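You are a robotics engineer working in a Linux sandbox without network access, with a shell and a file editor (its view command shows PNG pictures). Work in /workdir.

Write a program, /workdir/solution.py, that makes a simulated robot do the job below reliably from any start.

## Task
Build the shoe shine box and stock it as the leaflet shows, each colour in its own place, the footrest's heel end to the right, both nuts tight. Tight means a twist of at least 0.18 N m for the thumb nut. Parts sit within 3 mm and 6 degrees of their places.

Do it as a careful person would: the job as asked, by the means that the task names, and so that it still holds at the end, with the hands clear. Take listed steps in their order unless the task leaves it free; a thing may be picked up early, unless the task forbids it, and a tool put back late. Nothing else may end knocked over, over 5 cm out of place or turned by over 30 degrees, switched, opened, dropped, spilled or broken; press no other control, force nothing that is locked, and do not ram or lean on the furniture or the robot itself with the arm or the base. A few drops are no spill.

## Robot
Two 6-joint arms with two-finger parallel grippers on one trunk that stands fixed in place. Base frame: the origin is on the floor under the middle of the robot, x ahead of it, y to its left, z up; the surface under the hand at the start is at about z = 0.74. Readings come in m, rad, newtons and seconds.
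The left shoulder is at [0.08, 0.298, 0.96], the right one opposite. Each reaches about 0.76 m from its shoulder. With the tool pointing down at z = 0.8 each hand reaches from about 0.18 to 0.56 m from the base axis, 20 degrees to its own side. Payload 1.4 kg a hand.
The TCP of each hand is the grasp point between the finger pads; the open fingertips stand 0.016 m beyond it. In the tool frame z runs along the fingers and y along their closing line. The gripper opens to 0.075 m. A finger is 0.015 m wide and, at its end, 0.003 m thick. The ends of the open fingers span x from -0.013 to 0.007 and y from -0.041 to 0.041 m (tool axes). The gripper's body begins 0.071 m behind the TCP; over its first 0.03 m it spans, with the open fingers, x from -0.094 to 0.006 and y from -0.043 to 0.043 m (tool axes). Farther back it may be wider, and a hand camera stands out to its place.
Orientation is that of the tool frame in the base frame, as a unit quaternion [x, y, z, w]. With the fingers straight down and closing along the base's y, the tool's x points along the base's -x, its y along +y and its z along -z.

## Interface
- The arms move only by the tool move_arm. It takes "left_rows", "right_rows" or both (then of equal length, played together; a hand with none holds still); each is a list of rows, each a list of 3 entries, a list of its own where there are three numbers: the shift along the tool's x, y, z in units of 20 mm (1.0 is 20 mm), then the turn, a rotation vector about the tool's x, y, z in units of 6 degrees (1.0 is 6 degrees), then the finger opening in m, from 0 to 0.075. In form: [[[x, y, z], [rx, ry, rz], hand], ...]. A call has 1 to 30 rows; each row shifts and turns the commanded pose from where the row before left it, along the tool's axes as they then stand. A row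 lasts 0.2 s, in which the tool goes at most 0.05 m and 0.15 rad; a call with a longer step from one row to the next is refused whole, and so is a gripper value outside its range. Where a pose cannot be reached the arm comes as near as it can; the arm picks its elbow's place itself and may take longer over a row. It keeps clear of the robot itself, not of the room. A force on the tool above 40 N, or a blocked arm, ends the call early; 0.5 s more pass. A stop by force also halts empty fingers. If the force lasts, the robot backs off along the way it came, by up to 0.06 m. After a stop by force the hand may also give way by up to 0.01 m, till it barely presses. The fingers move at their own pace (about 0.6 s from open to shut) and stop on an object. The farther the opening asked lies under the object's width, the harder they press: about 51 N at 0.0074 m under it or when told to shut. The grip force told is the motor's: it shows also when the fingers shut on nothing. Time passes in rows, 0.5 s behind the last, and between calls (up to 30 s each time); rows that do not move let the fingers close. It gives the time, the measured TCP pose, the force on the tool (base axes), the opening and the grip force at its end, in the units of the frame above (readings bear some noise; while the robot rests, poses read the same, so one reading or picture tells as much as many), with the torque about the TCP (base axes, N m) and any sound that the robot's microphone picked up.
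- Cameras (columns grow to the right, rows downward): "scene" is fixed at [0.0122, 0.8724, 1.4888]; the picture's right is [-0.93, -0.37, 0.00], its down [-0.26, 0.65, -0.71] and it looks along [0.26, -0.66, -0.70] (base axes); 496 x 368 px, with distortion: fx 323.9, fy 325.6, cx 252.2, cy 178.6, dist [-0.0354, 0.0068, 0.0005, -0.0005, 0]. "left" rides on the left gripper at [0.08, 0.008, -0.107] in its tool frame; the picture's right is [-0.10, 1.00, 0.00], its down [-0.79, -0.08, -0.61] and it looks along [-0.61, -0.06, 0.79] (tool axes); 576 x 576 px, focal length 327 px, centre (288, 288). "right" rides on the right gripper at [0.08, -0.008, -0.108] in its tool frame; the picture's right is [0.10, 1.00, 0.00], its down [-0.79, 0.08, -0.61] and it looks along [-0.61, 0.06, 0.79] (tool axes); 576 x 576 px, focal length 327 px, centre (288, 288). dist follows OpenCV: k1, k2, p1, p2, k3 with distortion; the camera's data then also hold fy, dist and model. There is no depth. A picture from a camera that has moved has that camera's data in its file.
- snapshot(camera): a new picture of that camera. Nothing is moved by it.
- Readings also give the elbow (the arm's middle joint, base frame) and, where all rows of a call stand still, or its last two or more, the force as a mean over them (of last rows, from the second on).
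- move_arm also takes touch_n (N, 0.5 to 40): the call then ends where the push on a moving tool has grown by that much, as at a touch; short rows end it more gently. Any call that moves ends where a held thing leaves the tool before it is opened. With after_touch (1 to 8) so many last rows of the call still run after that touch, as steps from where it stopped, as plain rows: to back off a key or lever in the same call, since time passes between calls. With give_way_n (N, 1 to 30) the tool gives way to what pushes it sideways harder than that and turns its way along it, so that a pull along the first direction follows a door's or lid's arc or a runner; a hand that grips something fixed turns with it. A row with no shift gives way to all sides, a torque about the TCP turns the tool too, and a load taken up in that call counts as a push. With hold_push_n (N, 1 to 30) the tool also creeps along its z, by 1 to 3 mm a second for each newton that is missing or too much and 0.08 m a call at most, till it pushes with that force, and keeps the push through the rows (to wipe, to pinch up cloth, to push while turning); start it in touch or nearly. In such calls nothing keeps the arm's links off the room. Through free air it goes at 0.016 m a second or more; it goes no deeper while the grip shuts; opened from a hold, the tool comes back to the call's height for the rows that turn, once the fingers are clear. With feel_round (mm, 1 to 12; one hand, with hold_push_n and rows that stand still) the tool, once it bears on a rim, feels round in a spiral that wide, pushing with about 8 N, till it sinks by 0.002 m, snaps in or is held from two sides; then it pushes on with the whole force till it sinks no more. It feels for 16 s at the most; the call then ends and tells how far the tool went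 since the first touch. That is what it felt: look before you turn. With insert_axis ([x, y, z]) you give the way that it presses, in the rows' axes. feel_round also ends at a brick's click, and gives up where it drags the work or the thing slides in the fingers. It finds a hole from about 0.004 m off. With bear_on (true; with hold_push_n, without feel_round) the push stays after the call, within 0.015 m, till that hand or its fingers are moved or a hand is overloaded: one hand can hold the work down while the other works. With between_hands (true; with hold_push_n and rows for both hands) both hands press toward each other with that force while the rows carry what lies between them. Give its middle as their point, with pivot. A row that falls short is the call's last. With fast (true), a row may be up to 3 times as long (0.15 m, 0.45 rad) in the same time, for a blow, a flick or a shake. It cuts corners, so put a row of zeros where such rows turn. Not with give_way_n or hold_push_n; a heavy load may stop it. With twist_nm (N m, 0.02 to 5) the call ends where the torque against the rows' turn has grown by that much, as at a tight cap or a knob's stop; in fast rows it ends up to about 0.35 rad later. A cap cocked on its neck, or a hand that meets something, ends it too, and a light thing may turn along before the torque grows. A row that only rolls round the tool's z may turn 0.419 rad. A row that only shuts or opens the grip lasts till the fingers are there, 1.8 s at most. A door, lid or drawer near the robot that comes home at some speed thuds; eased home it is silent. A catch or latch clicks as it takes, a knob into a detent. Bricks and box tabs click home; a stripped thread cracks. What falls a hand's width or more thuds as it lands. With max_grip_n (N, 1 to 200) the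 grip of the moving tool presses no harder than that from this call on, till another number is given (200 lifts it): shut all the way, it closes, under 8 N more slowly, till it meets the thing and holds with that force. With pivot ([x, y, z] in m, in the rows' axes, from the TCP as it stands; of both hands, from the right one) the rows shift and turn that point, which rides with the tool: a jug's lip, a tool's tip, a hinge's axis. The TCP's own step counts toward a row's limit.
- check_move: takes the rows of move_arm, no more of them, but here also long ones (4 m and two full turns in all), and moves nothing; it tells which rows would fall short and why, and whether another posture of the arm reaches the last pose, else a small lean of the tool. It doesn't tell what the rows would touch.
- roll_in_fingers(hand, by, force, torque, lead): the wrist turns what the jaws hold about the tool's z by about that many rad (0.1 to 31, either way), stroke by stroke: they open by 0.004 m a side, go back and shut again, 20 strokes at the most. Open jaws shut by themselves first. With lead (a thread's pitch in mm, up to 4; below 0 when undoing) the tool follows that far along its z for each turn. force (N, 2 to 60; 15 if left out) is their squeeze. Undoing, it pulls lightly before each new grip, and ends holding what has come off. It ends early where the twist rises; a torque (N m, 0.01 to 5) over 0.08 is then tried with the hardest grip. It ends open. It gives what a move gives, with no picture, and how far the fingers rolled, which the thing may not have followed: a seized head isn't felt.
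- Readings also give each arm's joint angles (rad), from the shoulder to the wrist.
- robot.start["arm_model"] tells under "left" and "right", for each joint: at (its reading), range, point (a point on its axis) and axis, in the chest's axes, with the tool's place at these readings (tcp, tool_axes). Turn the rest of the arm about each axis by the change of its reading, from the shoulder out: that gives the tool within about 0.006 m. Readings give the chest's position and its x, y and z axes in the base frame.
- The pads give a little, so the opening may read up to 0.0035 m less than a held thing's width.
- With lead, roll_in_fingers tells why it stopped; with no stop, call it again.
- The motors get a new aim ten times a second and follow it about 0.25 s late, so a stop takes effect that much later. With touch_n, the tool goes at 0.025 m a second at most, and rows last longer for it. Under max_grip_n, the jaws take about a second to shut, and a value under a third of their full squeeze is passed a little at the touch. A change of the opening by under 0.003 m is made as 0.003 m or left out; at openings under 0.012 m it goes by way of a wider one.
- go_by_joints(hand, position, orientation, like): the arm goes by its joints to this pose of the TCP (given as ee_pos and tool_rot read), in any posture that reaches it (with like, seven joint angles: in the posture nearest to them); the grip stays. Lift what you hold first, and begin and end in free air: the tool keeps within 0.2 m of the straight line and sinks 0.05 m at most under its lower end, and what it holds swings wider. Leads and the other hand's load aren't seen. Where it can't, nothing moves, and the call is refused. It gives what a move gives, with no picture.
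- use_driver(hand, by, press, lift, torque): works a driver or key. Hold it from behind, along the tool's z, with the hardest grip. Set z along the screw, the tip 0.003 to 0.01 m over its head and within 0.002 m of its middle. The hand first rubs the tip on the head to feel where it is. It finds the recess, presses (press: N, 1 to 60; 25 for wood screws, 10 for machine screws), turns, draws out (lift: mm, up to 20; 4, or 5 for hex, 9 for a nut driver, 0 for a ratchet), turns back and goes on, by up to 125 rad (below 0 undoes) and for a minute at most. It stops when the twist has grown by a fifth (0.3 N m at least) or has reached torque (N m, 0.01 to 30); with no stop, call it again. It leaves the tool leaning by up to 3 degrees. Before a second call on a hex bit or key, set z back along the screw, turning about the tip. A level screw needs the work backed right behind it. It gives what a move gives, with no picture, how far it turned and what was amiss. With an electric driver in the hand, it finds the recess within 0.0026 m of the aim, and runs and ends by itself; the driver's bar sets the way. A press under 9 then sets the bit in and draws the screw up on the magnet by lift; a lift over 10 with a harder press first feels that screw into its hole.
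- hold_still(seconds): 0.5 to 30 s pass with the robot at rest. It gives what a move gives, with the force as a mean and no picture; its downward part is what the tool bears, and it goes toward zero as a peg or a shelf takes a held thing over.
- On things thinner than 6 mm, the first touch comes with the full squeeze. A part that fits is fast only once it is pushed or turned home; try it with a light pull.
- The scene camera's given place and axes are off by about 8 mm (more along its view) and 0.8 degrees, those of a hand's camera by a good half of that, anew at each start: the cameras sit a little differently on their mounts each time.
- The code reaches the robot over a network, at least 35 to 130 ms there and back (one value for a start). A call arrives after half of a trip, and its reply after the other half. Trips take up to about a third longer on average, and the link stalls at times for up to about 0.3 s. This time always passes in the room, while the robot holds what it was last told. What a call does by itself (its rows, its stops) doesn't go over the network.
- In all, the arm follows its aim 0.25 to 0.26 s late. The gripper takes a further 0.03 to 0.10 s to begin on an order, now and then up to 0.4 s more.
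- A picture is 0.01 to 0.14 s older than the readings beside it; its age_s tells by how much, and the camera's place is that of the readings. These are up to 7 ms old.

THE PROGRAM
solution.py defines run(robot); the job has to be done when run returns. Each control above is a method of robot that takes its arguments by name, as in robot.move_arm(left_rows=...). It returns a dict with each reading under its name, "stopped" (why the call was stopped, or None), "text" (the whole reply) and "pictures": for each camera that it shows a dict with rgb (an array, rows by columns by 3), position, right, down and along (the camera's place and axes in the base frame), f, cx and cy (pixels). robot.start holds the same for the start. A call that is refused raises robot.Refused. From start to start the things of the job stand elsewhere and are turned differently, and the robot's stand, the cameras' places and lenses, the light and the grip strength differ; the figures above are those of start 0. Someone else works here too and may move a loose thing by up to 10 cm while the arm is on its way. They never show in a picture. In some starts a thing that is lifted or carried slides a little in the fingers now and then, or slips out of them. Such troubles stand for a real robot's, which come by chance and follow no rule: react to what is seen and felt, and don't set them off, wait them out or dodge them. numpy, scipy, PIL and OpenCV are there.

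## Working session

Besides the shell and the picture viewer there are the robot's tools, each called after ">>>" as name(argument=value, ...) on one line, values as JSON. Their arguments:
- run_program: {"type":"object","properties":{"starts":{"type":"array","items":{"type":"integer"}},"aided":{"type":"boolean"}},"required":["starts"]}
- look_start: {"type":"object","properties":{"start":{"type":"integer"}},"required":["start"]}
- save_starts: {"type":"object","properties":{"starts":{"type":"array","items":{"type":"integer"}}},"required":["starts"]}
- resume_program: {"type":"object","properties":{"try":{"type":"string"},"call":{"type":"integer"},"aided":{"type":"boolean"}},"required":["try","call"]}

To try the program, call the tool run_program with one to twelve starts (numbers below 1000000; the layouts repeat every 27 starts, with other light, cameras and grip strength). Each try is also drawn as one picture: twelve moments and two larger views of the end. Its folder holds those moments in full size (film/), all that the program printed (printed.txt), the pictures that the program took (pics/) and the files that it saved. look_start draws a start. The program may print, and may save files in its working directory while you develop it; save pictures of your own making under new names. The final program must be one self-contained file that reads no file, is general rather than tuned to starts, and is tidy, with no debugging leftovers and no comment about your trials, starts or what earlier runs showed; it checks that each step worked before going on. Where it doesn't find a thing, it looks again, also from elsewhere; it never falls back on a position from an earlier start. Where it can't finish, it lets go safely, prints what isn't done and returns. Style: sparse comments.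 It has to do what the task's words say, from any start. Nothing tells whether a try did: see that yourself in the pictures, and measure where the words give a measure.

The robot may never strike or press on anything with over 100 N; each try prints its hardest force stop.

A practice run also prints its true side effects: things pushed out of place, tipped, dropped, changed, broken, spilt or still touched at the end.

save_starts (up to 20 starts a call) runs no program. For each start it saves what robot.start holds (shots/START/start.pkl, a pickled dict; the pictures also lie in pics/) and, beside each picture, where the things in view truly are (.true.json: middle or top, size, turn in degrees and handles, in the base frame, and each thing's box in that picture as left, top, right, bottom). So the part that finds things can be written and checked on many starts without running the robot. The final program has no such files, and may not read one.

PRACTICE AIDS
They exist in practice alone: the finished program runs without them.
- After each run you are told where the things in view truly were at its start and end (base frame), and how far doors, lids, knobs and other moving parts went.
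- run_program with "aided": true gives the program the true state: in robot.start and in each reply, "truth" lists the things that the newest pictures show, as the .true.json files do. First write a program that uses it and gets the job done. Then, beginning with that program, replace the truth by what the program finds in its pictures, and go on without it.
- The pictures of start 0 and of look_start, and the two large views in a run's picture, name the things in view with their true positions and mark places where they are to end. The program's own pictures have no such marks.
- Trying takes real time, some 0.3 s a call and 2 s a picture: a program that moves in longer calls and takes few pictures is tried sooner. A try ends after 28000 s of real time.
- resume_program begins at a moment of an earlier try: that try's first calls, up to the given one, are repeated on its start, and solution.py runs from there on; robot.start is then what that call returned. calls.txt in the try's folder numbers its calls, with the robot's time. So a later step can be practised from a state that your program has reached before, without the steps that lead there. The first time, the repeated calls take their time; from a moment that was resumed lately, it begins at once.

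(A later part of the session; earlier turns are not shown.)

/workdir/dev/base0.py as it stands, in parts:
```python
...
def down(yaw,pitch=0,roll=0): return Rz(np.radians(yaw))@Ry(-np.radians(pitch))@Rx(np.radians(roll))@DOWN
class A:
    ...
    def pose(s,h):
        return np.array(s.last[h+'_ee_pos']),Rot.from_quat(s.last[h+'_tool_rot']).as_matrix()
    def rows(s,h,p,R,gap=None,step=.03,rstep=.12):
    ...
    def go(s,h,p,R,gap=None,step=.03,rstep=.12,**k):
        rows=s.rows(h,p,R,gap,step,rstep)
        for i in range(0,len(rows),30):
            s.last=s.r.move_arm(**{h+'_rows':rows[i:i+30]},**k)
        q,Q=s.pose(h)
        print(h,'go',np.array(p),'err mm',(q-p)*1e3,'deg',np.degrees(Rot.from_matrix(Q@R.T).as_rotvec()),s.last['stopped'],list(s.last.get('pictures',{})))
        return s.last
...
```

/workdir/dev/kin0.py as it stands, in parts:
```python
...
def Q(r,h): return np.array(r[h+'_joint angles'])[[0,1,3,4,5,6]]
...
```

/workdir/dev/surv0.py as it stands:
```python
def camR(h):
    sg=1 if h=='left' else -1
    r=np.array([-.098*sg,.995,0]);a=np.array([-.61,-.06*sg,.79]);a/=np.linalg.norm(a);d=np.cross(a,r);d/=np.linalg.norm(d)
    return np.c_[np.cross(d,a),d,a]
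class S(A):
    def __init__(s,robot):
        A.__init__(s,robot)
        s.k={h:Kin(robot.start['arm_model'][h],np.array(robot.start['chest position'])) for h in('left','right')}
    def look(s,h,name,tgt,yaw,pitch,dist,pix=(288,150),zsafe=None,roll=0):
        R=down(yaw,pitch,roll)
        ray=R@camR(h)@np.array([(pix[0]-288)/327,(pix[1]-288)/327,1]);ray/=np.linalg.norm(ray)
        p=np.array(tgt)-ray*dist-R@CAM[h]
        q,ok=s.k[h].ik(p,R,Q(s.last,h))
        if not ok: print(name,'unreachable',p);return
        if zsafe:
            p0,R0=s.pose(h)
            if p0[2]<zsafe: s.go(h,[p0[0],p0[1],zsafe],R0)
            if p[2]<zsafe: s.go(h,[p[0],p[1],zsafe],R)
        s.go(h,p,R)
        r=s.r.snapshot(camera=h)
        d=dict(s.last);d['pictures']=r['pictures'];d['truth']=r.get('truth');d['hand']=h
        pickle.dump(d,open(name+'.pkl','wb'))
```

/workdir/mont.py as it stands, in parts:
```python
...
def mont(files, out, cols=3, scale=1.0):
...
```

View /workdir/tmp/a.png

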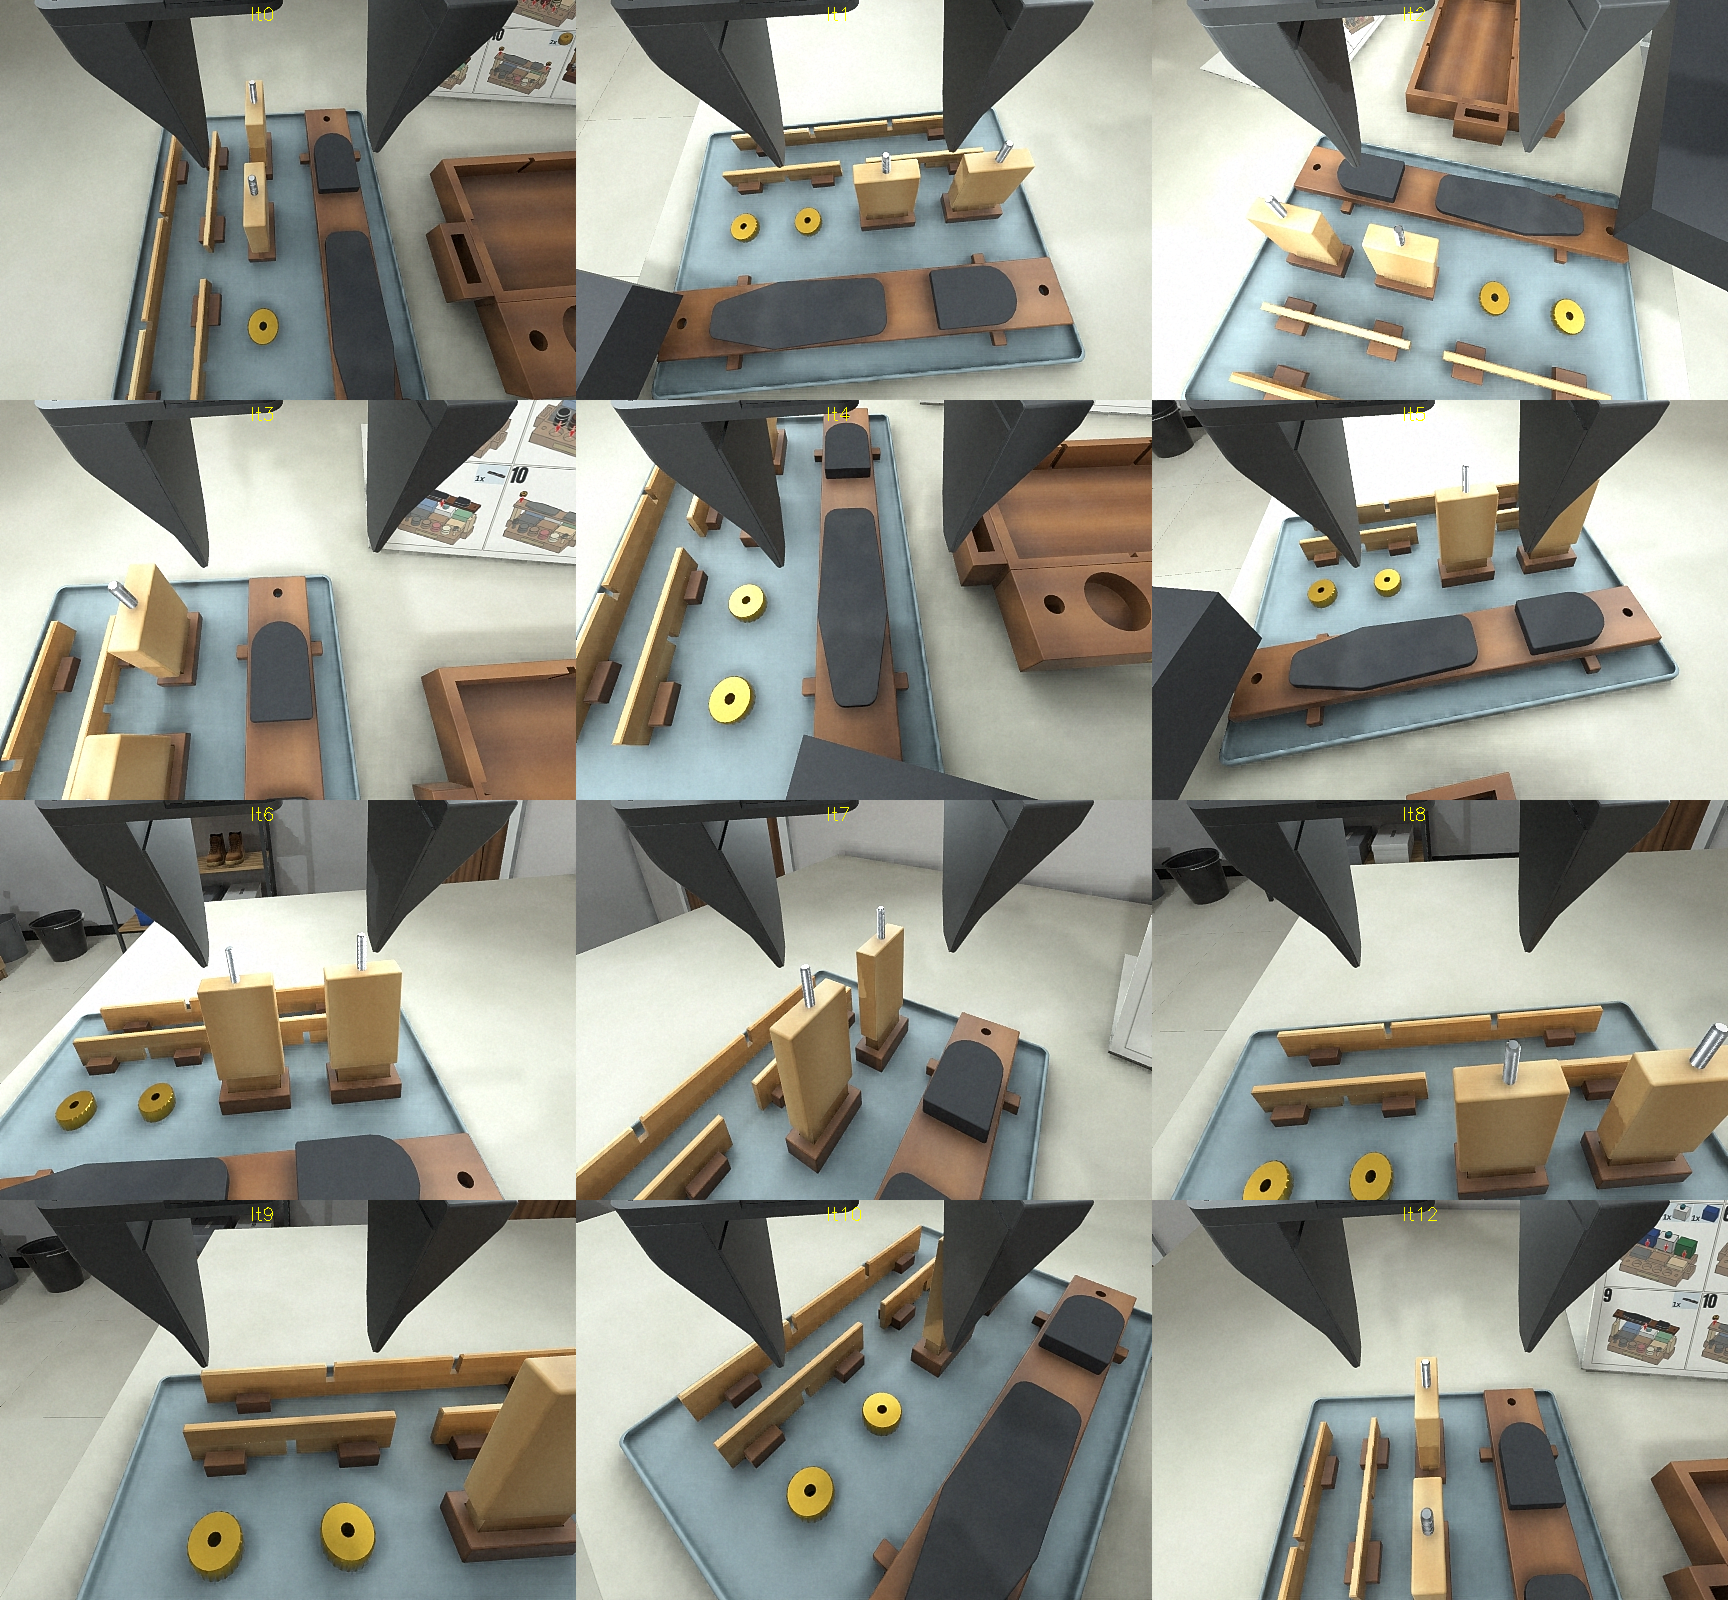

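View /workdir/tmp/b.png

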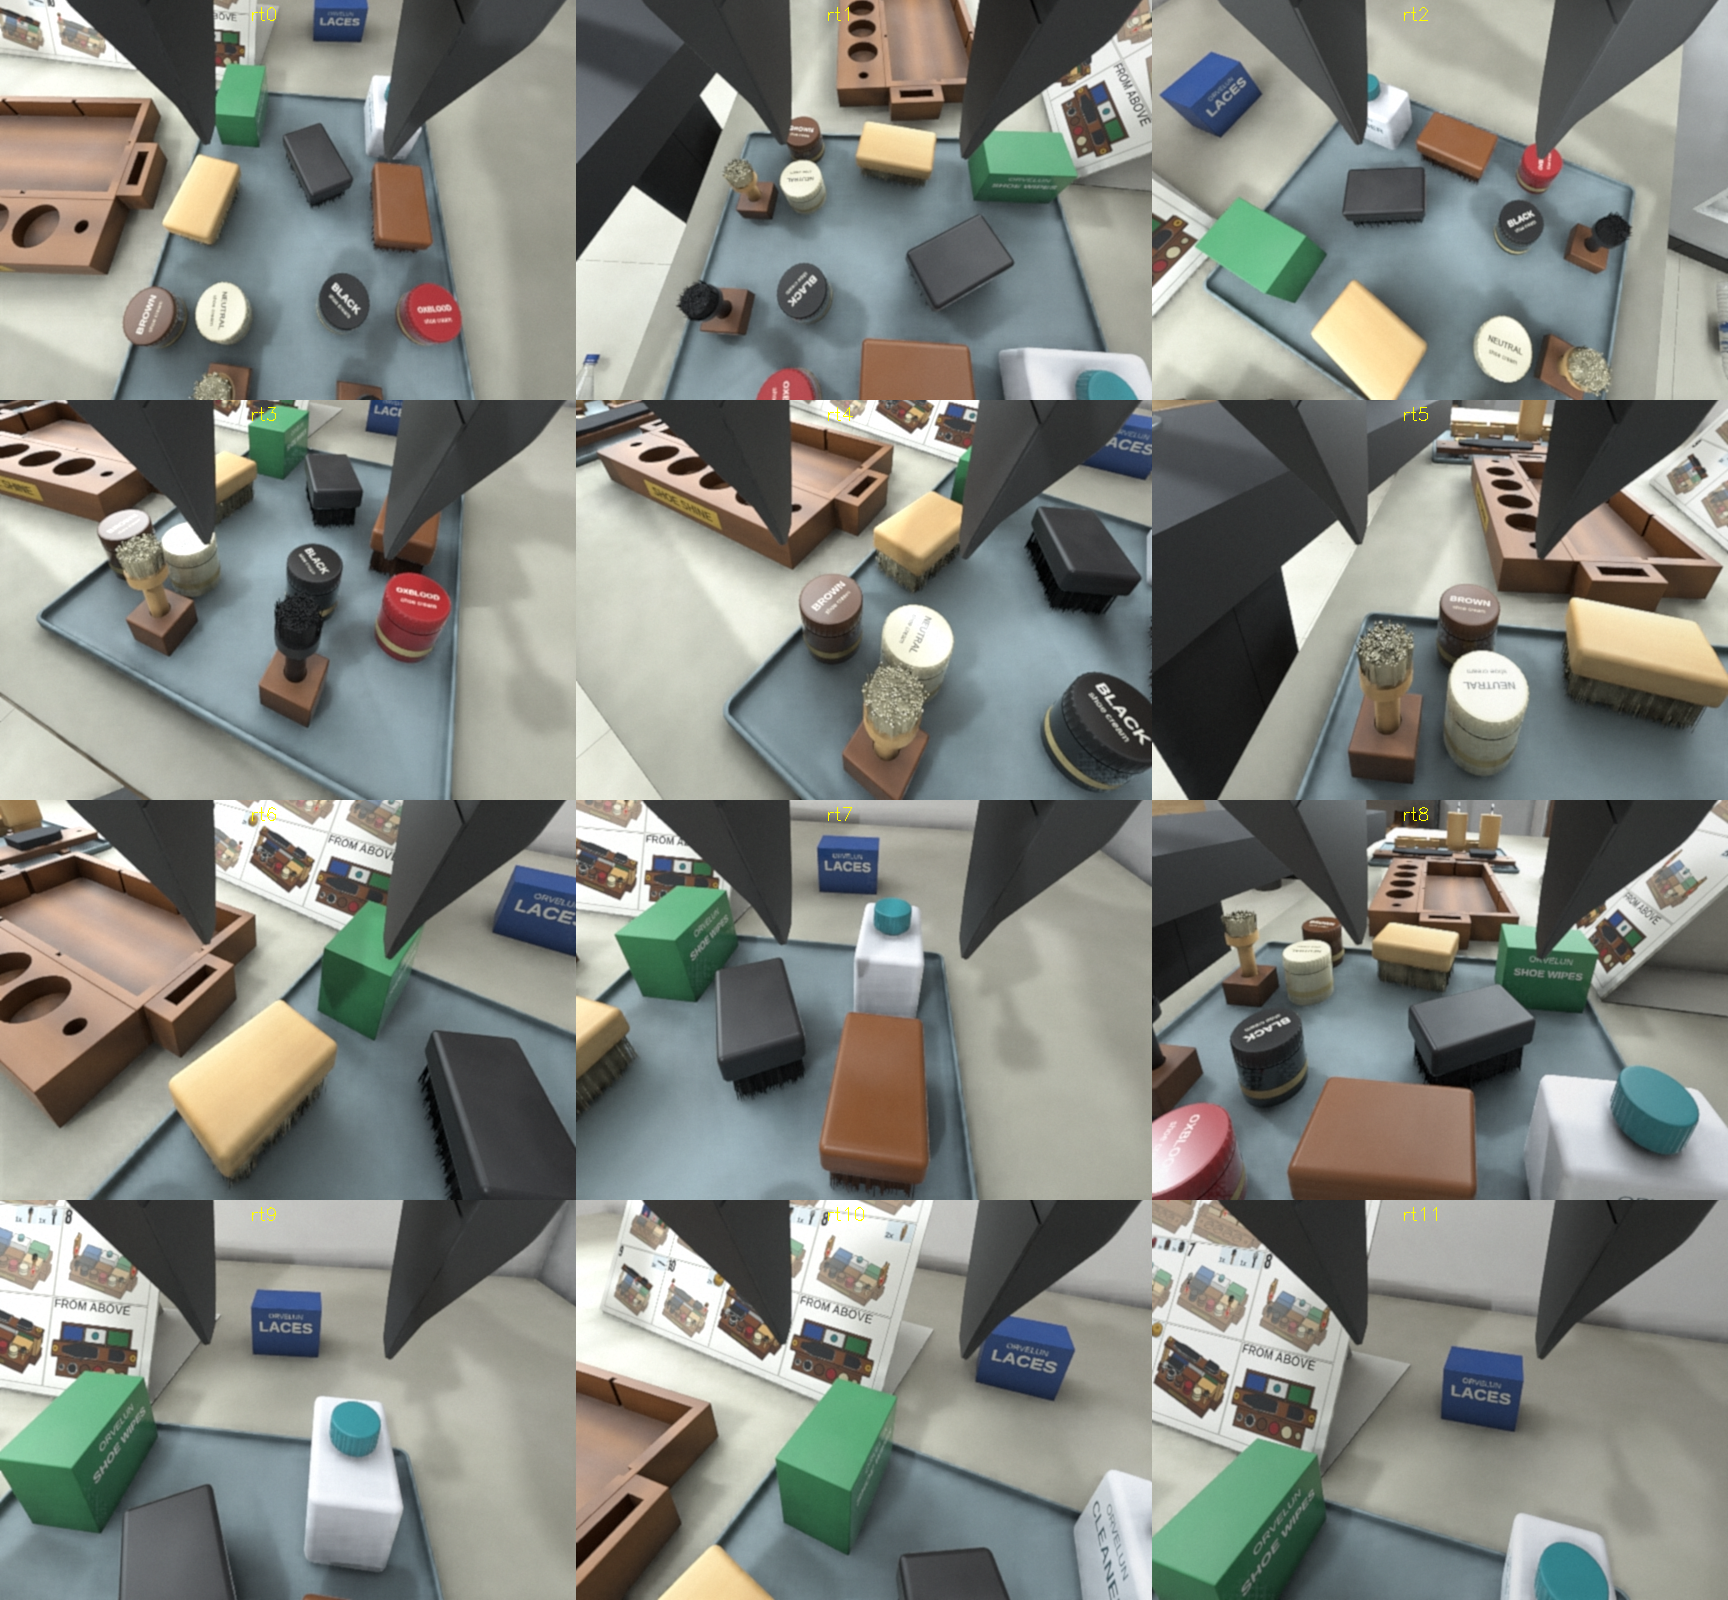

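```bash
cd /workdir; cat > dev/t0.py <<'E'
import pickle,numpy as np,cv2
from scipy.spatial.transform import Rotation as Rot
np.set_printoptions(precision=4,suppress=True,linewidth=200)
d=pickle.load(open('runs/005_start0/box0.pkl','rb'));p=d['pictures']['left']
K=np.array([[327,0,288],[0,327,288],[0,0,1.]])
# corners in flipped crop coords
uv=np.array([[131,388],[483,365],[414,152],[170,164.]])
uv=np.c_[575-uv[:,0],399-uv[:,1]]
for L in [.278,.28,.282,.284]:
    X=np.array([[-L/2,-.097,.04],[L/2,-.097,.04],[L/2,.097,.04],[-L/2,.097,.04]])
    ok,r,t=cv2.solvePnP(X,uv,K,None,flags=cv2.SOLVEPNP_IPPE);r,t=cv2.solvePnPRefineLM(X,uv,K,None,r,t)
    print(L,np.abs(cv2.projectPoints(X,r,t,K,None)[0][:,0]-uv).max())
L=.28
X=np.array([[-L/2,-.097,.04],[L/2,-.097,.04],[L/2,.097,.04],[-L/2,.097,.04]])
ok,r,t=cv2.solvePnP(X,uv,K,None,flags=cv2.SOLVEPNP_IPPE);r,t=cv2.solvePnPRefineLM(X,uv,K,None,r,t)
R=cv2.Rodrigues(r)[0]
s=4
H=K@np.c_[R[:,0],R[:,1],R[:,2]*.04+t[:,0]]@np.array([[.001/s,0,-.18],[0,-.001/s,.11],[0,0,1]])
im=cv2.warpPerspective(p['rgb'][:,:,::-1].copy(),H,(360*s,220*s),flags=cv2.WARP_INVERSE_MAP|cv2.INTER_CUBIC)
for x in range(-180,181,10):
    cv2.line(im,((x+180)*s,0),((x+180)*s,8),(255,0,0));
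    if x%20==0: cv2.putText(im,str(x),((x+180)*s-12,20),0,.4,(255,0,0))
for y in range(-110,111,10):
    cv2.line(im,(0,(110-y)*s),(8,(110-y)*s),(255,0,0));cv2.putText(im,str(y),(10,(110-y)*s+4),0,.4,(255,0,0))
cv2.imwrite('tmp/a.png',im)
E
python3 dev/t0.py
```

```text
0.278 0.6077950067427764
0.28 0.6925668076993929
0.282 1.3234543366740184
0.284 1.9431682865952382
```

View /workdir/tmp/a.png

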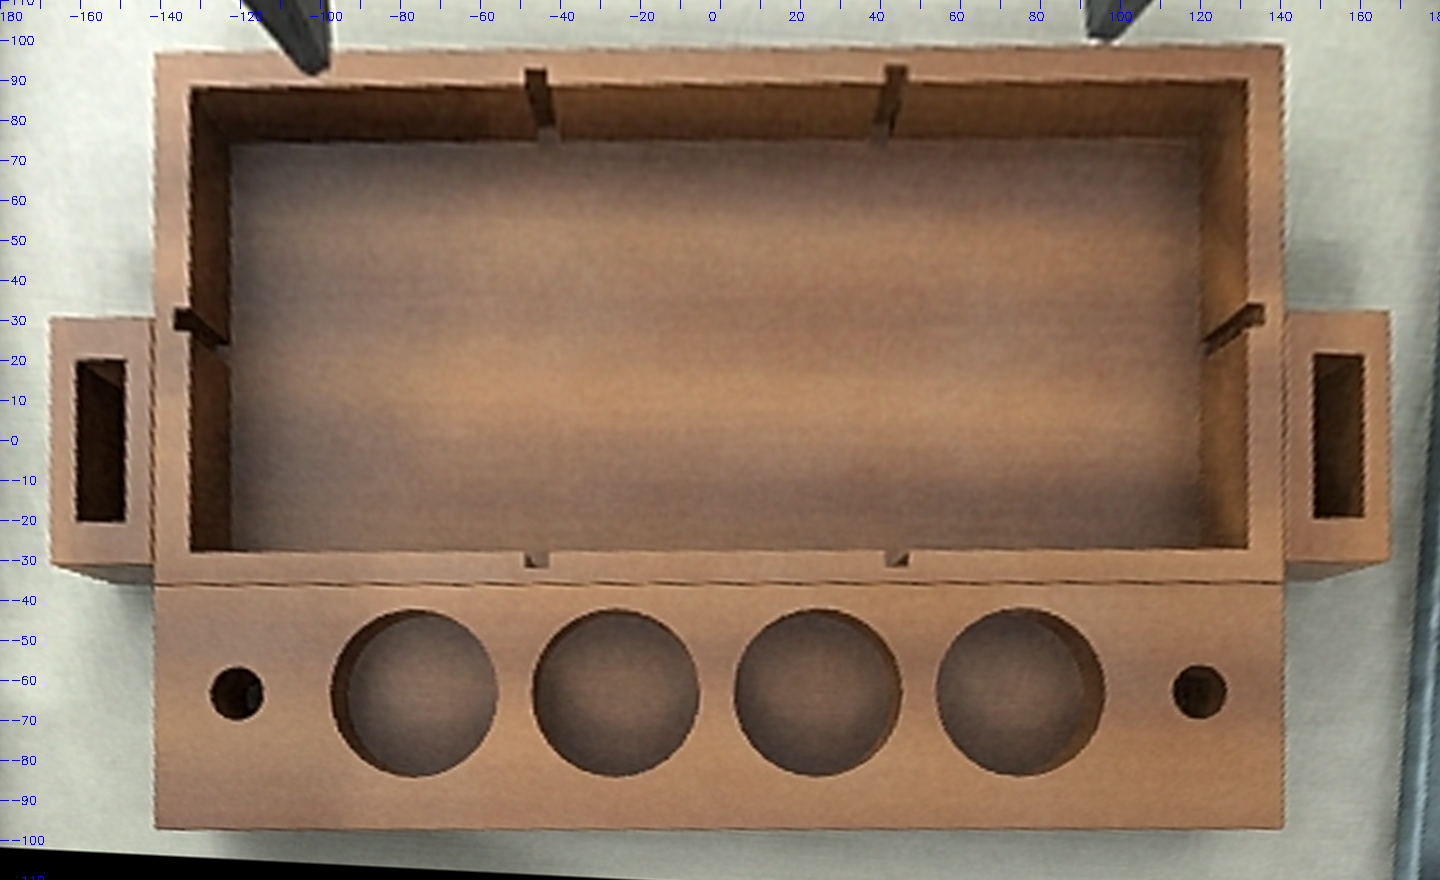

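```bash
cd /workdir; mkdir -p src; cat > src/a_geom.py <<'E'
import math

import cv2
import numpy as np
from scipy.spatial import ConvexHull
from scipy.spatial.transform import Rotation

cv2.setNumThreads(1)

MM = 0.001
DEG = math.pi / 180
EX, EY, EZ = np.eye(3)


# ---------------------------------------------------------------- frames

def unit(v):
    v = np.asarray(v, float)
    return v / np.maximum(np.linalg.norm(v, axis=-1, keepdims=True), 1e-12)


def cross(a, b):
    a, b = np.asarray(a), np.asarray(b)
    return a[..., [1, 2, 0]] * b[..., [2, 0, 1]] - a[..., [2, 0, 1]] * b[..., [1, 2, 0]]


def turn(w):
    return cv2.Rodrigues(np.asarray(w, float))[0]


def turn_of(R):
    w = np.array([R[2, 1] - R[1, 2], R[0, 2] - R[2, 0], R[1, 0] - R[0, 1]]) / 2
    s, c = math.sqrt(w @ w), (R[0, 0] + R[1, 1] + R[2, 2] - 1) / 2
    if c < -0.9:
        return Rotation.from_matrix(R).as_rotvec()
    return w * (math.atan2(s, c) / s if s > 1e-9 else 1.0)


def frame(p=(0, 0, 0), R=None):
    T = np.eye(4)
    T[:3, 3] = p
    if R is not None:
        T[:3, :3] = R
    return T


def flat(x, y, z, yaw=0.0):
    return frame((x, y, z), turn(EZ * yaw))


def inv(T):
    R = T[:3, :3].T
    return frame(-R @ T[:3, 3], R)


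def apply(T, p):
    return np.asarray(p) @ T[:3, :3].T + T[:3, 3]


def shifted(T, d):
    return frame(T[:3, 3] + d, T[:3, :3])


def nudged(T, d):
    """T shifted by d[:3] and turned about its own origin by d[3:], in the parent's axes."""
    return frame(T[:3, 3] + d[:3], turn(d[3:]) @ T[:3, :3])


def offset(A, B):
    """The nudge that takes B to A."""
    return np.concatenate([A[:3, 3] - B[:3, 3], turn_of(A[:3, :3] @ B[:3, :3].T)])


def yaw_of(T):
    return math.atan2(T[1, 0], T[0, 0])


def wrap(a, period=2 * math.pi):
    return (a + period / 2) % period - period / 2


def norm(v):
    return float(np.linalg.norm(v))


def skew(v):
    return np.array([[0, -v[2], v[1]], [v[2], 0, -v[0]], [-v[1], v[0], 0.0]])


# ---------------------------------------------------------------- shapes

class Shape:
    """Edge samples for tracking and convex solids for occlusion and clearance; built in mm."""

    def __init__(self, step=3.0):
        self.step = step
        self.rows, self.hulls = [], []

    def _add(self, p, t, n1=EZ, n2=EZ, radius=0.0, weight=1.0):
        row = np.empty((len(p), 14))
        row[:, :3], row[:, 3:6], row[:, 6:9], row[:, 9:12] = p * MM, t, n1, n2
        row[:, 12], row[:, 13] = radius * MM, weight
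        self.rows.append(row)

    def line(self, a, b, n1=EZ, n2=EZ, radius=0.0, weight=1.0):
        a, b = np.array(a, float), np.array(b, float)
        n = max(1, int(round(norm(b - a) / self.step - 0.2)))
        self._add(a + np.outer((np.arange(n) + 0.5) / n, b - a), unit(b - a), n1, n2, radius, weight)

    def path(self, xy, z, weight=1.0):
        for a, b in zip(xy[:-1], xy[1:]):
            self.line((*a, z), (*b, z), weight=weight)

    def rectangle(self, x0, x1, y0, y1, z, weight=1.0):
        self.path([(x0, y0), (x1, y0), (x1, y1), (x0, y1), (x0, y0)], z, weight)

    def ring(self, x, y, z, r, face=1, radius=0.0, weight=1.0):
        n = max(12, 4 * int(round(1.57 * r / self.step)))
        a = (np.arange(n) + 0.5) * 2 * math.pi / n
        out = np.c_[np.cos(a), np.sin(a), 0 * a]
        self._add(out * (r - radius) + (x, y, z - face * radius), cross(EZ, out), out, EZ * face, radius, weight)

    def solid(self, corners):
        self.hulls.append(np.array(corners, float) * MM)

    def block(self, x0, x1, y0, y1, z0, z1, radius=0.0, edges=True, weight=1.0):
        span = np.array([sorted((x0, x1)), sorted((y0, y1)), (z0, z1)], float)
        core = span + np.array([0.3, -0.3]) * radius
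        self.solid([(x, y, z) for x in core[0] for y in core[1] for z in core[2]])
        span += np.array([1, -1]) * radius
        for k in range(3 if edges else 0):
            i, j = (k + 1) % 3, (k + 2) % 3
            for si in (0, 1):
                for sj in (0, 1):
                    a = np.zeros(3)
                    a[i], a[j], a[k] = span[i, si], span[j, sj], span[k, 0]
                    b = a.copy()
                    b[k] = span[k, 1]
                    self.line(a, b, np.eye(3)[i] * (2 * si - 1), np.eye(3)[j] * (2 * sj - 1), radius, weight)

    def rod(self, x, y, z0, z1, r, radius=0.0, ends=(1.0, 1.0), weight=1.0):
        a = np.arange(12) * math.pi / 6
        core = r - 0.3 * radius
        self.solid([(x + core * math.cos(b), y + core * math.sin(b), z) for b in a
                    for z in (z0 + 0.3 * radius, z1 - 0.3 * radius)])
        for side in (1, -1) if weight else ():
            self.line((x, y, z0 + radius), (x, y, z1 - radius), np.zeros(3), EZ * side, r, weight)
        for z, face, w in ((z0, -1, ends[0]), (z1, 1, ends[1])):
            if w:
                self.ring(x, y, z, r, face, radius, w)

    def done(self):
        self.edges = np.vstack(self.rows) if self.rows else np.zeros((0, 14))
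        faces = []
        for h in self.hulls:
            eq = ConvexHull(h).equations
            faces.append(eq[np.sort(np.unique(eq.round(6) + 0.0, axis=0, return_index=True)[1])])
        self.planes = np.vstack(faces)
        self.starts = np.cumsum([0] + [len(f) for f in faces[:-1]])
        corners = np.vstack(self.hulls)
        self.lo, self.hi = corners.min(0), corners.max(0)
        self.middle, self.reach = (self.lo + self.hi) / 2, norm(self.hi - self.lo) / 2
        return self

    def outline(self, eye):
        """Edge points, tangents, weights and their indices as seen from eye (the shape's own frame)."""
        e = self.edges
        p, t, n1, n2, r, w = e[:, :3], e[:, 3:6], e[:, 6:9], e[:, 9:12], e[:, 12], e[:, 13].copy()
        if not r.any():
            return p, t, w
        v = eye - p
        v = v - t * (v * t).sum(1)[:, None]
        d = np.maximum(np.linalg.norm(v, axis=1), 1e-6)
        v = v / d[:, None]
        side, mean = cross(t, v), n1 + n2
        is_rod = ~n1.any(1)
        sign = np.where(is_rod, n2[:, 2], np.sign((side * mean).sum(1)))
        s = np.minimum(r / d, 1.0)[:, None]
        out = side * sign[:, None] * np.sqrt(1 - s * s) + v * s
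        f1, f2 = (n1 * v).sum(1) > s[:, 0], (n2 * v).sum(1) > s[:, 0]
        crease = f1 & f2 & ~is_rod & (r > 0)
        out[crease] = unit(mean[crease])
        w[crease] *= np.clip(0.7 * MM / r[crease], 0, 1)
        w[~f1 & ~f2 & ~is_rod & (r > 0)] = 0
        return p + out * r[:, None], t, w

    def hides(self, eye, points, shrink=0.25 * MM):
        """Which of the points lie behind this shape, all in its own frame."""
        ray = points - eye
        to = self.middle - eye
        k = np.clip(ray @ to / (ray * ray).sum(1), 0, 1)
        near = np.linalg.norm(ray * k[:, None] - to, axis=1) < self.reach
        hidden = np.zeros(len(points), bool)
        if near.any():
            gap = (self.planes[:, :3] @ eye + self.planes[:, 3] + shrink).astype(np.float32)[:, None]
            rate = (self.planes[:, :3] @ ray[near].T).astype(np.float32)
            rate[np.abs(rate) < 1e-9] = 1e-9
            at = -gap / rate
            enter = np.maximum.reduceat(np.where(rate < 0, at, 0), self.starts)
            leave = np.minimum.reduceat(np.where(rate > 0, at, 1), self.starts)
            hidden[near] = (np.maximum(enter, 0) < np.minimum(leave, 1)).any(0)
        return hidden

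    def distance(self, points):
        """A lower bound of each point's distance from the shape; below zero inside."""
        d = self.planes[:, :3] @ points.T + self.planes[:, 3:]
        return np.maximum.reduceat(d, self.starts).min(0)
E
cat > dev/fitlib.py <<'E'
import pickle,glob,sys,time
exec(open('/workdir/src/a_geom.py').read())
np.set_printoptions(precision=4,suppress=True,linewidth=200)
from scipy.ndimage import map_coordinates
C0=287.5
class V:
    def __init__(s,f):
        d=pickle.load(open(f,'rb')) if isinstance(f,str) else f;s.d=d;s.h=d['hand'];p=d['pictures'][s.h];s.name=f if isinstance(f,str) else ''
        s.rgb=p['rgb'];s.img=cv2.GaussianBlur(np.sqrt(p['rgb'].astype(np.float32)*255),(0,0),.7)
        U,_,Vt=np.linalg.svd(np.c_[p['right'],p['down'],p['along']])
        s.read=frame(p['position'],U@Vt);s.T=s.read.copy();s.f=p['f'];s.c=np.array([p['cx'],p['cy']])-.5
        s.mask=np.ones((576,576),np.uint8)
        if s.h=='left': P=[[(0,420),(45,390),(140,310),(200,238),(214,245),(216,400),(365,400),(360,235),(372,224),(440,295),(576,400),(576,576),(0,576)]]
        else: P=[[(0,390),(45,350),(130,295),(183,234),(198,240),(182,400),(357,400),(357,255),(368,246),(430,310),(576,420),(576,576),(0,576)]]
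        cv2.fillPoly(s.mask,[np.array(p_) for p_ in P],0);s.mask=cv2.erode(s.mask,np.ones((7,7),np.uint8))
    def proj(s,X,T=None):
        T=s.T if T is None else T
        x=(X-T[:3,3])@T[:3,:3];return x[:,:2]/x[:,2:]*s.f+s.c,x[:,2]
    def ray(s,uv):
        return unit(np.c_[(np.atleast_2d(uv)-s.c)/s.f,np.ones(len(np.atleast_2d(uv)))]@s.T[:3,:3].T)
def pts(v,shape,B,T=None):
    T=v.T if T is None else T
    p,t,w=shape.outline(apply(inv(B),T[:3,3]));return apply(B,p),t@B[:3,:3].T,w
def search(v,shape,B,L,others=()):
    X,t,w=pts(v,shape,B)
    uv,z=v.proj(X);ok=(w>0)&(z>.03)&(uv>3).all(1)&(uv<572).all(1)
    ok[ok]=v.mask[uv[ok,1].astype(int),uv[ok,0].astype(int)]>0
    for sh,O in [(shape,B)]+list(others):
        I=inv(O);ok[ok]=~sh.hides(apply(I,v.T[:3,3]),apply(I,X[ok]))
    i=np.flatnonzero(ok)
    if not len(i): return i,np.zeros((0,2)),np.zeros((0,2)),np.zeros(0)
    tt=unit(v.proj(X[i]+t[i]*1e-4)[0]-uv[i]);n=tt[:,::-1]*[1,-1]
    s=np.arange(-L-1,L+1.01,.5)
    G=uv[i][:,None,None]+n[:,None,None]*s[None,:,None,None]+tt[:,None,None]*np.array([-1.,0,1])[None,None,:,None]
    G=G.reshape(len(i),-1,2).astype(np.float32)
    P=cv2.remap(v.img,G[...,0],G[...,1],cv2.INTER_CUBIC,borderMode=cv2.BORDER_REPLICATE).reshape(len(i),len(s),3,3).mean(2)
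    g=np.linalg.norm(P[:,2:]-P[:,:-2],axis=2);s=s[1:-1]
    pk=(g[:,1:-1]>=g[:,:-2])&(g[:,1:-1]>g[:,2:])
    sc=np.where(pk,np.sqrt(g[:,1:-1])*np.exp(-.5*(s[1:-1]/(L*.6))**2),0);k=sc.argmax(1)+1;a=np.arange(len(i))
    off=s[k]+.25*(g[a,k-1]-g[a,k+1])/np.minimum(g[a,k-1]-2*g[a,k]+g[a,k+1],-1e-6)
    good=(sc.max(1)>0)&(g[a,k]>3)
    W=w[i]*np.clip(g[a,k]/12,0,1)
    return i[good],(uv[i]+n*off[:,None])[good],n[good],W[good]
def resid(v,shape,B,m,T=None):
    X=pts(v,shape,B,T)[0][m[0]];return ((v.proj(X,T)[0]-m[1])*m[2]).sum(1)
def fitcam(v,bodies,Ls=(20,14,10,7,5,3,3,2,2),prior=(.02,.08)):
    T0=v.T.copy()
    for L in Ls:
        ms=[search(v,sh,B,L,[b for b in bodies if b[0] is not sh or b[1] is not B]) for sh,B in bodies]
        w0=np.concatenate([m[3] for m in ms])
        f=lambda T:np.concatenate([resid(v,sh,B,m,T) for (sh,B),m in zip(bodies,ms)])
        for it in range(3):
            r=f(v.T);J=np.array([(f(nudged(v.T,e*1e-5))-r)/1e-5 for e in np.eye(6)]).T
            w=w0/(1+(r/(L*.25))**2);P=np.diag([prior[0]**-2]*3+[prior[1]**-2]*3)
            v.T=nudged(v.T,-np.linalg.solve(J.T@(J*w[:,None])+P,J.T@(w*r)+P@offset(v.T,T0)))
    return len(r),np.median(np.abs(r)) if len(r) else 9
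def draw(v,bodies,scale=2,rows=400,box=None):
    im=cv2.resize(v.rgb[:,:,::-1],None,fx=scale,fy=scale,interpolation=cv2.INTER_CUBIC)
    for sh,B in bodies:
        X,t,w=pts(v,sh,B);uv,z=v.proj(X);ok=(w>0)&(z>.02)&(np.abs(uv)<2000).all(1)
        for s2,O in bodies:
            I=inv(O);ok[ok]=~s2.hides(apply(I,v.T[:3,3]),apply(I,X[ok]))
        for p in uv[ok]: cv2.circle(im,tuple(((p+.5)*scale*16-8).astype(int).tolist()),12,(0,255,0),-1,cv2.LINE_AA,4)
    if box: im=im[box[1]*scale:box[3]*scale,box[0]*scale:box[2]*scale]
    else: im=im[:rows*scale]
    return np.ascontiguousarray(im[::-1,::-1])
E
cat > dev/boxfit.py <<'E'
exec(open('/workdir/dev/fitlib.py').read())
P0=dict(L=140,S=166,D=97,H=40,wx=131.5,yb=88.5,yf=-27.5,seam=-36,floor=9,gy=30.5,gw=2.8,gx=44.3,gd=135,gb=92,gf=-31,sy=30.5,sc=0,s0=147.5,s1=160,sw=20.3,SH=40,jy=-63,j1=25,j2=75.5,jr=20.8,dx=120,dr=6.6,dy=-63,jz=20)
def box(P):
    globals().update({'_'+k:v for k,v in P.items()})
    s=Shape(3.17)
    s.block(-_L,_L,-_D,_yf,0,_H,edges=False);s.block(-_L,_L,_yb,_D,0,_H,edges=False);s.block(-_L,_L,-_D,_D,0,_floor,edges=False)
    def ln(a,b,n,w=1):
        a=np.array(a,float);b=np.array(b,float);s._add(a+np.outer((np.arange(n)+.5)/n,b-a),unit(b-a),weight=w)
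    ln((-_L,_D,_H),(_L,_D,_H),80);ln((-_L,-_D,_H),(_L,-_D,_H),80)
    ln((-_L,_D,0),(_L,_D,0),40,.3);ln((-_L,-_D,0),(_L,-_D,0),40,.3)
    for y,g in((_yb,_gb),(_yf,_gf)):
        ln((-_gx+_gw,y,_H),(_gx-_gw,y,_H),24);ln((-_wx,y,_floor),(_wx,y,_floor),40,.3)
        for k in(1,-1):
            ln((k*(_gx+_gw),y,_H),(k*_wx,y,_H),24)
            ln((k*_gx-_gw,g,_H),(k*_gx+_gw,g,_H),2)
            for e in(1,-1): ln((k*_gx+e*_gw,y,_H),(k*_gx+e*_gw,g,_H),2); ln((k*_gx+e*_gw,y,_H),(k*_gx+e*_gw,y,_floor),8)
    for k in(1,-1):
        s.block(k*_wx,k*_L,-_D,_D,0,_H,edges=False);s.block(k*_L,k*_S,_sc-_sy,_sc+_sy,0,_SH,edges=False)
        ln((k*_L,-_D,_H),(k*_L,_sc-_sy,_H),20);ln((k*_L,_D,_H),(k*_L,_sc+_sy,_H),20)
        for y in(_D,-_D): ln((k*_L,y,0),(k*_L,y,_H),12)
        ln((k*_wx,_yf,_H),(k*_wx,_gy-_gw,_H),16);ln((k*_wx,_yb,_H),(k*_wx,_gy+_gw,_H),16);ln((k*_wx,_yf,_floor),(k*_wx,_yb,_floor),20,.3)
        ln((k*_gd,_gy-_gw,_H),(k*_gd,_gy+_gw,_H),2)
        for e in(1,-1):
            ln((k*_wx,_gy+e*_gw,_H),(k*_gd,_gy+e*_gw,_H),2);ln((k*_wx,_gy+e*_gw,_H),(k*_wx,_gy+e*_gw,_floor),8)
            ln((k*_L,_sc+e*_sy,_SH),(k*_S,_sc+e*_sy,_SH),8);ln((k*_S,_sc+e*_sy,0),(k*_S,_sc+e*_sy,_SH),12)
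            ln((k*_s0,_sc+e*_sw,_SH),(k*_s1,_sc+e*_sw,_SH),4)
        ln((k*_S,_sc-_sy,_SH),(k*_S,_sc+_sy,_SH),20)
        for x in(_s0,_s1): ln((k*x,_sc-_sw,_SH),(k*x,_sc+_sw,_SH),14)
        a=np.arange(40)*np.pi/20;o=np.c_[np.cos(a),np.sin(a),0*a]
        for x in(_j1,_j2): s._add(o*_jr+(k*x,_jy,_H),cross(EZ,o))
        s._add(o[::2]*_dr+(k*_dx,_dy,_H),cross(EZ,o[::2]))
    return s.done()
if __name__=='__main__':
    B=flat(.364,.207,.74,-73*DEG)
    vs=[V(f'runs/005_start0/box{i}.pkl') for i in range(13)]
    sh=box(P0)
    for v in vs:
        best=None
        for k in range(12):
            v.T=nudged(v.read,np.r_[np.random.randn(3)*.004,np.random.randn(3)*.02]*(k>0))
            n,e=fitcam(v,[(sh,B)],(25,18,14,10,7,5,3,2))
            m=search(v,sh,B,2);sc=(np.abs(resid(v,sh,B,m))<1).sum()
            if best is None or sc>best[0]: best=(sc,v.T.copy(),n,e)
        v.T=best[1];o=offset(v.T,v.read);print(v.name[-9:],best[0],best[2],round(best[3],2),o[:3]*1e3,o[3:]/DEG)
    keys=[k for k in P0 if k not in('seam','jz')];P=dict(P0)
    for it in range(8):
        sh=box(P);shs=[box({**P,k:P[k]+.01}) for k in keys];n=len(keys)+6*len(vs)+3
        Hh=np.zeros((n,n));g=np.zeros(n);allr=[]
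        for j,v in enumerate(vs):
            m=search(v,sh,B,2.5);r=resid(v,sh,B,m);J=np.zeros((len(r),n));allr.append(r)
            for a,s2 in enumerate(shs): J[:,a]=(resid(v,s2,B,m)-r)/.01
            for a,e in enumerate(np.eye(6)): J[:,len(keys)+6*j+a]=(resid(v,sh,B,m,nudged(v.T,e*1e-5))-r)/1e-5
            v.f+=.01;J[:,-3]=(resid(v,sh,B,m)-r)/.01;v.f-=.01
            J[:,-2:]=m[2]
            w=m[3]/(1+(r/.4)**2);Hh+=J.T@(J*w[:,None]);g+=J.T@(w*r)
        for a,k in enumerate(keys):
            w=1e5 if k=='S' else .1;Hh[a,a]+=w;g[a]+=w*(P[k]-P0[k])
        Hh[-3:,-3:]+=np.eye(3)*(1e-3 if len(sys.argv)>1 else 1e9)
        d=-np.linalg.solve(Hh,g)
        for a,k in enumerate(keys): P[k]+=d[a]
        for j,v in enumerate(vs): v.T=nudged(v.T,d[len(keys)+6*j:][:6]);v.f+=d[-3];v.c=v.c+d[-2:]
    print({k:round(float(x),2) for k,x in P.items()},np.median(np.abs(np.concatenate(allr))),v.f,v.c)
    for v in vs: o=offset(v.T,v.read);print(v.name[-9:],o[:3]*1e3,o[3:]/DEG)
    pickle.dump((P,[v.T for v in vs]),open('tmp/boxfit.pkl','wb'))
    from mont import mont
    mont([draw(vs[i],[(box(P),B)]) for i in(6,)],'tmp/a.png',1,1)
E
export OMP_NUM_THREADS=1 OPENBLAS_NUM_THREADS=1; time PYTHONPATH=. python3 dev/boxfit.py; PYTHONPATH=. python3 dev/boxfit.py free | grep "'L'"
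```

```text
Traceback (most recent call last):
  File "/workdir/dev/boxfit.py", line 1, in <module>
    exec(open('/workdir/dev/fitlib.py').read())
    ~~~~^^^^^^^^^^^^^^^^^^^^^^^^^^^^^^^^^^^^^^^
  File "<string>", line 2, in <module>
  File "<string>", line 3, in <module>
ModuleNotFoundError: No module named 'cv2'

real	0m0.088s
user	0m0.052s
sys	0m0.016s
Traceback (most recent call last):
  File "/workdir/dev/boxfit.py", line 1, in <module>
    exec(open('/workdir/dev/fitlib.py').read())
    ~~~~^^^^^^^^^^^^^^^^^^^^^^^^^^^^^^^^^^^^^^^
  File "<string>", line 2, in <module>
  File "<string>", line 3, in <module>
ModuleNotFoundError: No module named 'cv2'
```

```bash
cd /workdir; echo $PYTHONPATH; env | grep -i thread; sed -i '1a sys.path.insert(0,"/workdir")' dev/fitlib.py; export OMP_NUM_THREADS=1 OPENBLAS_NUM_THREADS=1; time python3 dev/boxfit.py; python3 dev/boxfit.py free | grep "'L'"
```

```text
/box0.pkl 951 962 0.23 [ 7.7657 -2.4439 12.1118] [1.3559 2.7548 2.6145]
/box1.pkl 967 972 0.21 [ 3.6735 -2.8732  9.9574] [1.3707 2.5363 2.6938]
/box2.pkl 721 767 0.22 [ 1.1596  0.7964 11.8892] [1.7954 1.8036 2.6427]
/box3.pkl 764 774 0.19 [10.9961  0.0268  6.8621] [1.0534 3.2689 2.3241]
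/box4.pkl 445 472 0.29 [ 6.694  -5.5003 12.9531] [0.325  3.0522 2.4502]
/box5.pkl 380 404 0.24 [10.694  -0.8498 12.0231] [2.2639 2.9338 2.5309]
/box6.pkl 840 888 0.26 [ 7.769  -3.4996 11.8934] [1.7757 2.7631 2.3258]
/box7.pkl 711 787 0.3 [-3.1224 -1.1442  8.2584] [0.6687 2.3532 2.5034]
/box8.pkl 322 349 0.34 [ 9.859  -0.4833  8.3422] [-1.3566  3.0305  2.3061]
/box9.pkl 335 351 0.31 [ 5.4845  1.768  11.0463] [2.692 1.847 2.64 ]
box10.pkl 371 378 0.3 [ 7.6284 -3.8252 11.4076] [1.1771 2.8964 2.3056]
box11.pkl 475 611 0.48 [-2.7295 -7.2164 -0.5163] [1.2429 0.8867 2.6741]
box12.pkl 895 933 0.15 [2.5237 0.3702 4.9579] [1.7115 1.4499 2.5497]
{'L': 139.96, 'S': 166.0, 'D': 96.93, 'H': 40.8, 'wx': 131.12, 'yb': 88.09, 'yf': -27.97, 'seam': -36.0, 'floor': 10.03, 'gy': 30.0, 'gw': 2.93, 'gx': 44.54, 'gd': 135.08, 'gb': 92.07, 'gf': -31.95, 'sy': 30.81, 'sc': 0.02, 's0': 146.98, 's1': 159.49, 'sw': 20.29, 'SH': 40.8, 'jy': -63.08, 'j1': 25.03, 'j2': 75.09, 'jr': 20.83, 'dx': 119.19, 'dr': 6.59, 'dy': -63.09, 'jz': 20.0} 0.10952179878950871 326.9999999982909 [287.5 287.5]
/box0.pkl [ 6.5414 -3.1216 12.0048] [1.4553 2.5657 2.6244]
/box1.pkl [ 3.2592 -3.0985  9.9252] [1.4137 2.4346 2.7059]
/box2.pkl [-1.1064 -0.3892 12.1239] [1.9424 1.4548 2.6787]
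/box3.pkl [ 8.6688 -0.1709  6.7536] [1.1149 2.9182 2.3122]
/box4.pkl [ 5.6765 -6.2706 13.3274] [0.433  2.8223 2.4516]
/box5.pkl [ 7.8882 -1.3806 11.4288] [2.4351 2.2345 2.5683]
/box6.pkl [ 7.2816 -3.6458 12.1233] [1.815  2.6472 2.319 ]
/box7.pkl [-2.7827 -1.6503  9.422 ] [0.7808 2.4632 2.4771]
/box8.pkl [ 8.6577 -1.9382  8.772 ] [-1.0395  2.7441  2.3084]
/box9.pkl [ 3.2288  2.1963 11.7062] [2.6344 1.3638 2.6984]
box10.pkl [ 6.7492 -4.2912 11.9117] [1.2637 2.7203 2.3288]
box11.pkl [-3.1913 -9.0945 -0.3636] [1.461  0.7307 2.9017]
box12.pkl [2.704  0.3793 5.56  ] [1.7178 1.4542 2.5521]
{'L': 139.97, 'S': 166.0, 'D': 96.9, 'H': 40.84, 'wx': 131.1, 'yb': 88.06, 'yf': -27.99, 'seam': -36.0, 'floor': 10.07, 'gy': 29.97, 'gw': 2.93, 'gx': 44.54, 'gd': 135.06, 'gb': 92.05, 'gf': -31.98, 'sy': 30.81, 'sc': -0.01, 's0': 146.94, 's1': 159.48, 'sw': 20.29, 'SH': 40.87, 'jy': -63.11, 'j1': 25.03, 'j2': 75.09, 'jr': 20.84, 'dx': 119.17, 'dr': 6.59, 'dy': -63.11, 'jz': 20.0} 0.10537131130695987 326.50030818464194 [287.3777 286.9397]
real	0m23.401s
user	0m22.359s
sys	0m0.258s
```

```bash
cd /workdir; cat dev/base0.py dev/kin0.py dev/surv0.py > solution.py; cat >> solution.py <<'E'
def run(robot):
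    a=S(robot);h='left';log=[]
    t0=time.time()
    a.go(h,[.37,.2,.86],down(17))
    def step(d,w=(0,0,0),n=1,pic=False,extra=0,**k):
        p0,R0=a.pose(h);q0=Q(a.last,h)
        rows=[[list(map(float,np.array(d)/20/n)),list(map(float,np.array(w)/6/n)),.075]]*n+[[[0,0,0],[0,0,0],.075]]*extra
        a.last=robot.move_arm(left_rows=rows,**k)
        p,R=a.pose(h)
        print('cmd',d,w,'->',(R0.T@(p-p0)*1e3).round(1),np.degrees(Rot.from_matrix(R0.T@R).as_rotvec()).round(2),'dq',((Q(a.last,h)-q0)*1e3).round(),'F',a.last['left_force'],a.last['clock'])
        e=dict(a.last);e['cmd']=(d,w);e['hand']=h
        if pic: e['pictures']=robot.snapshot(camera=h)['pictures']
        log.append(e)
    for i in range(3): step([0,0,0])
    step([0,0,0],extra=10)
    for ax in range(3):
        for sg in(1,-1):
            for i in range(9): step(list(np.eye(3)[ax]*2*sg),pic=(i%2==0))
    for ax in range(3):
        for sg in(1,-1):
            for i in range(5): step([0,0,0],list(np.eye(3)[ax]*1*sg),pic=(i%2==0))
    pickle.dump(log,open('log.pkl','wb'));print(time.time()-t0)
E
```

```text
(no output)
```

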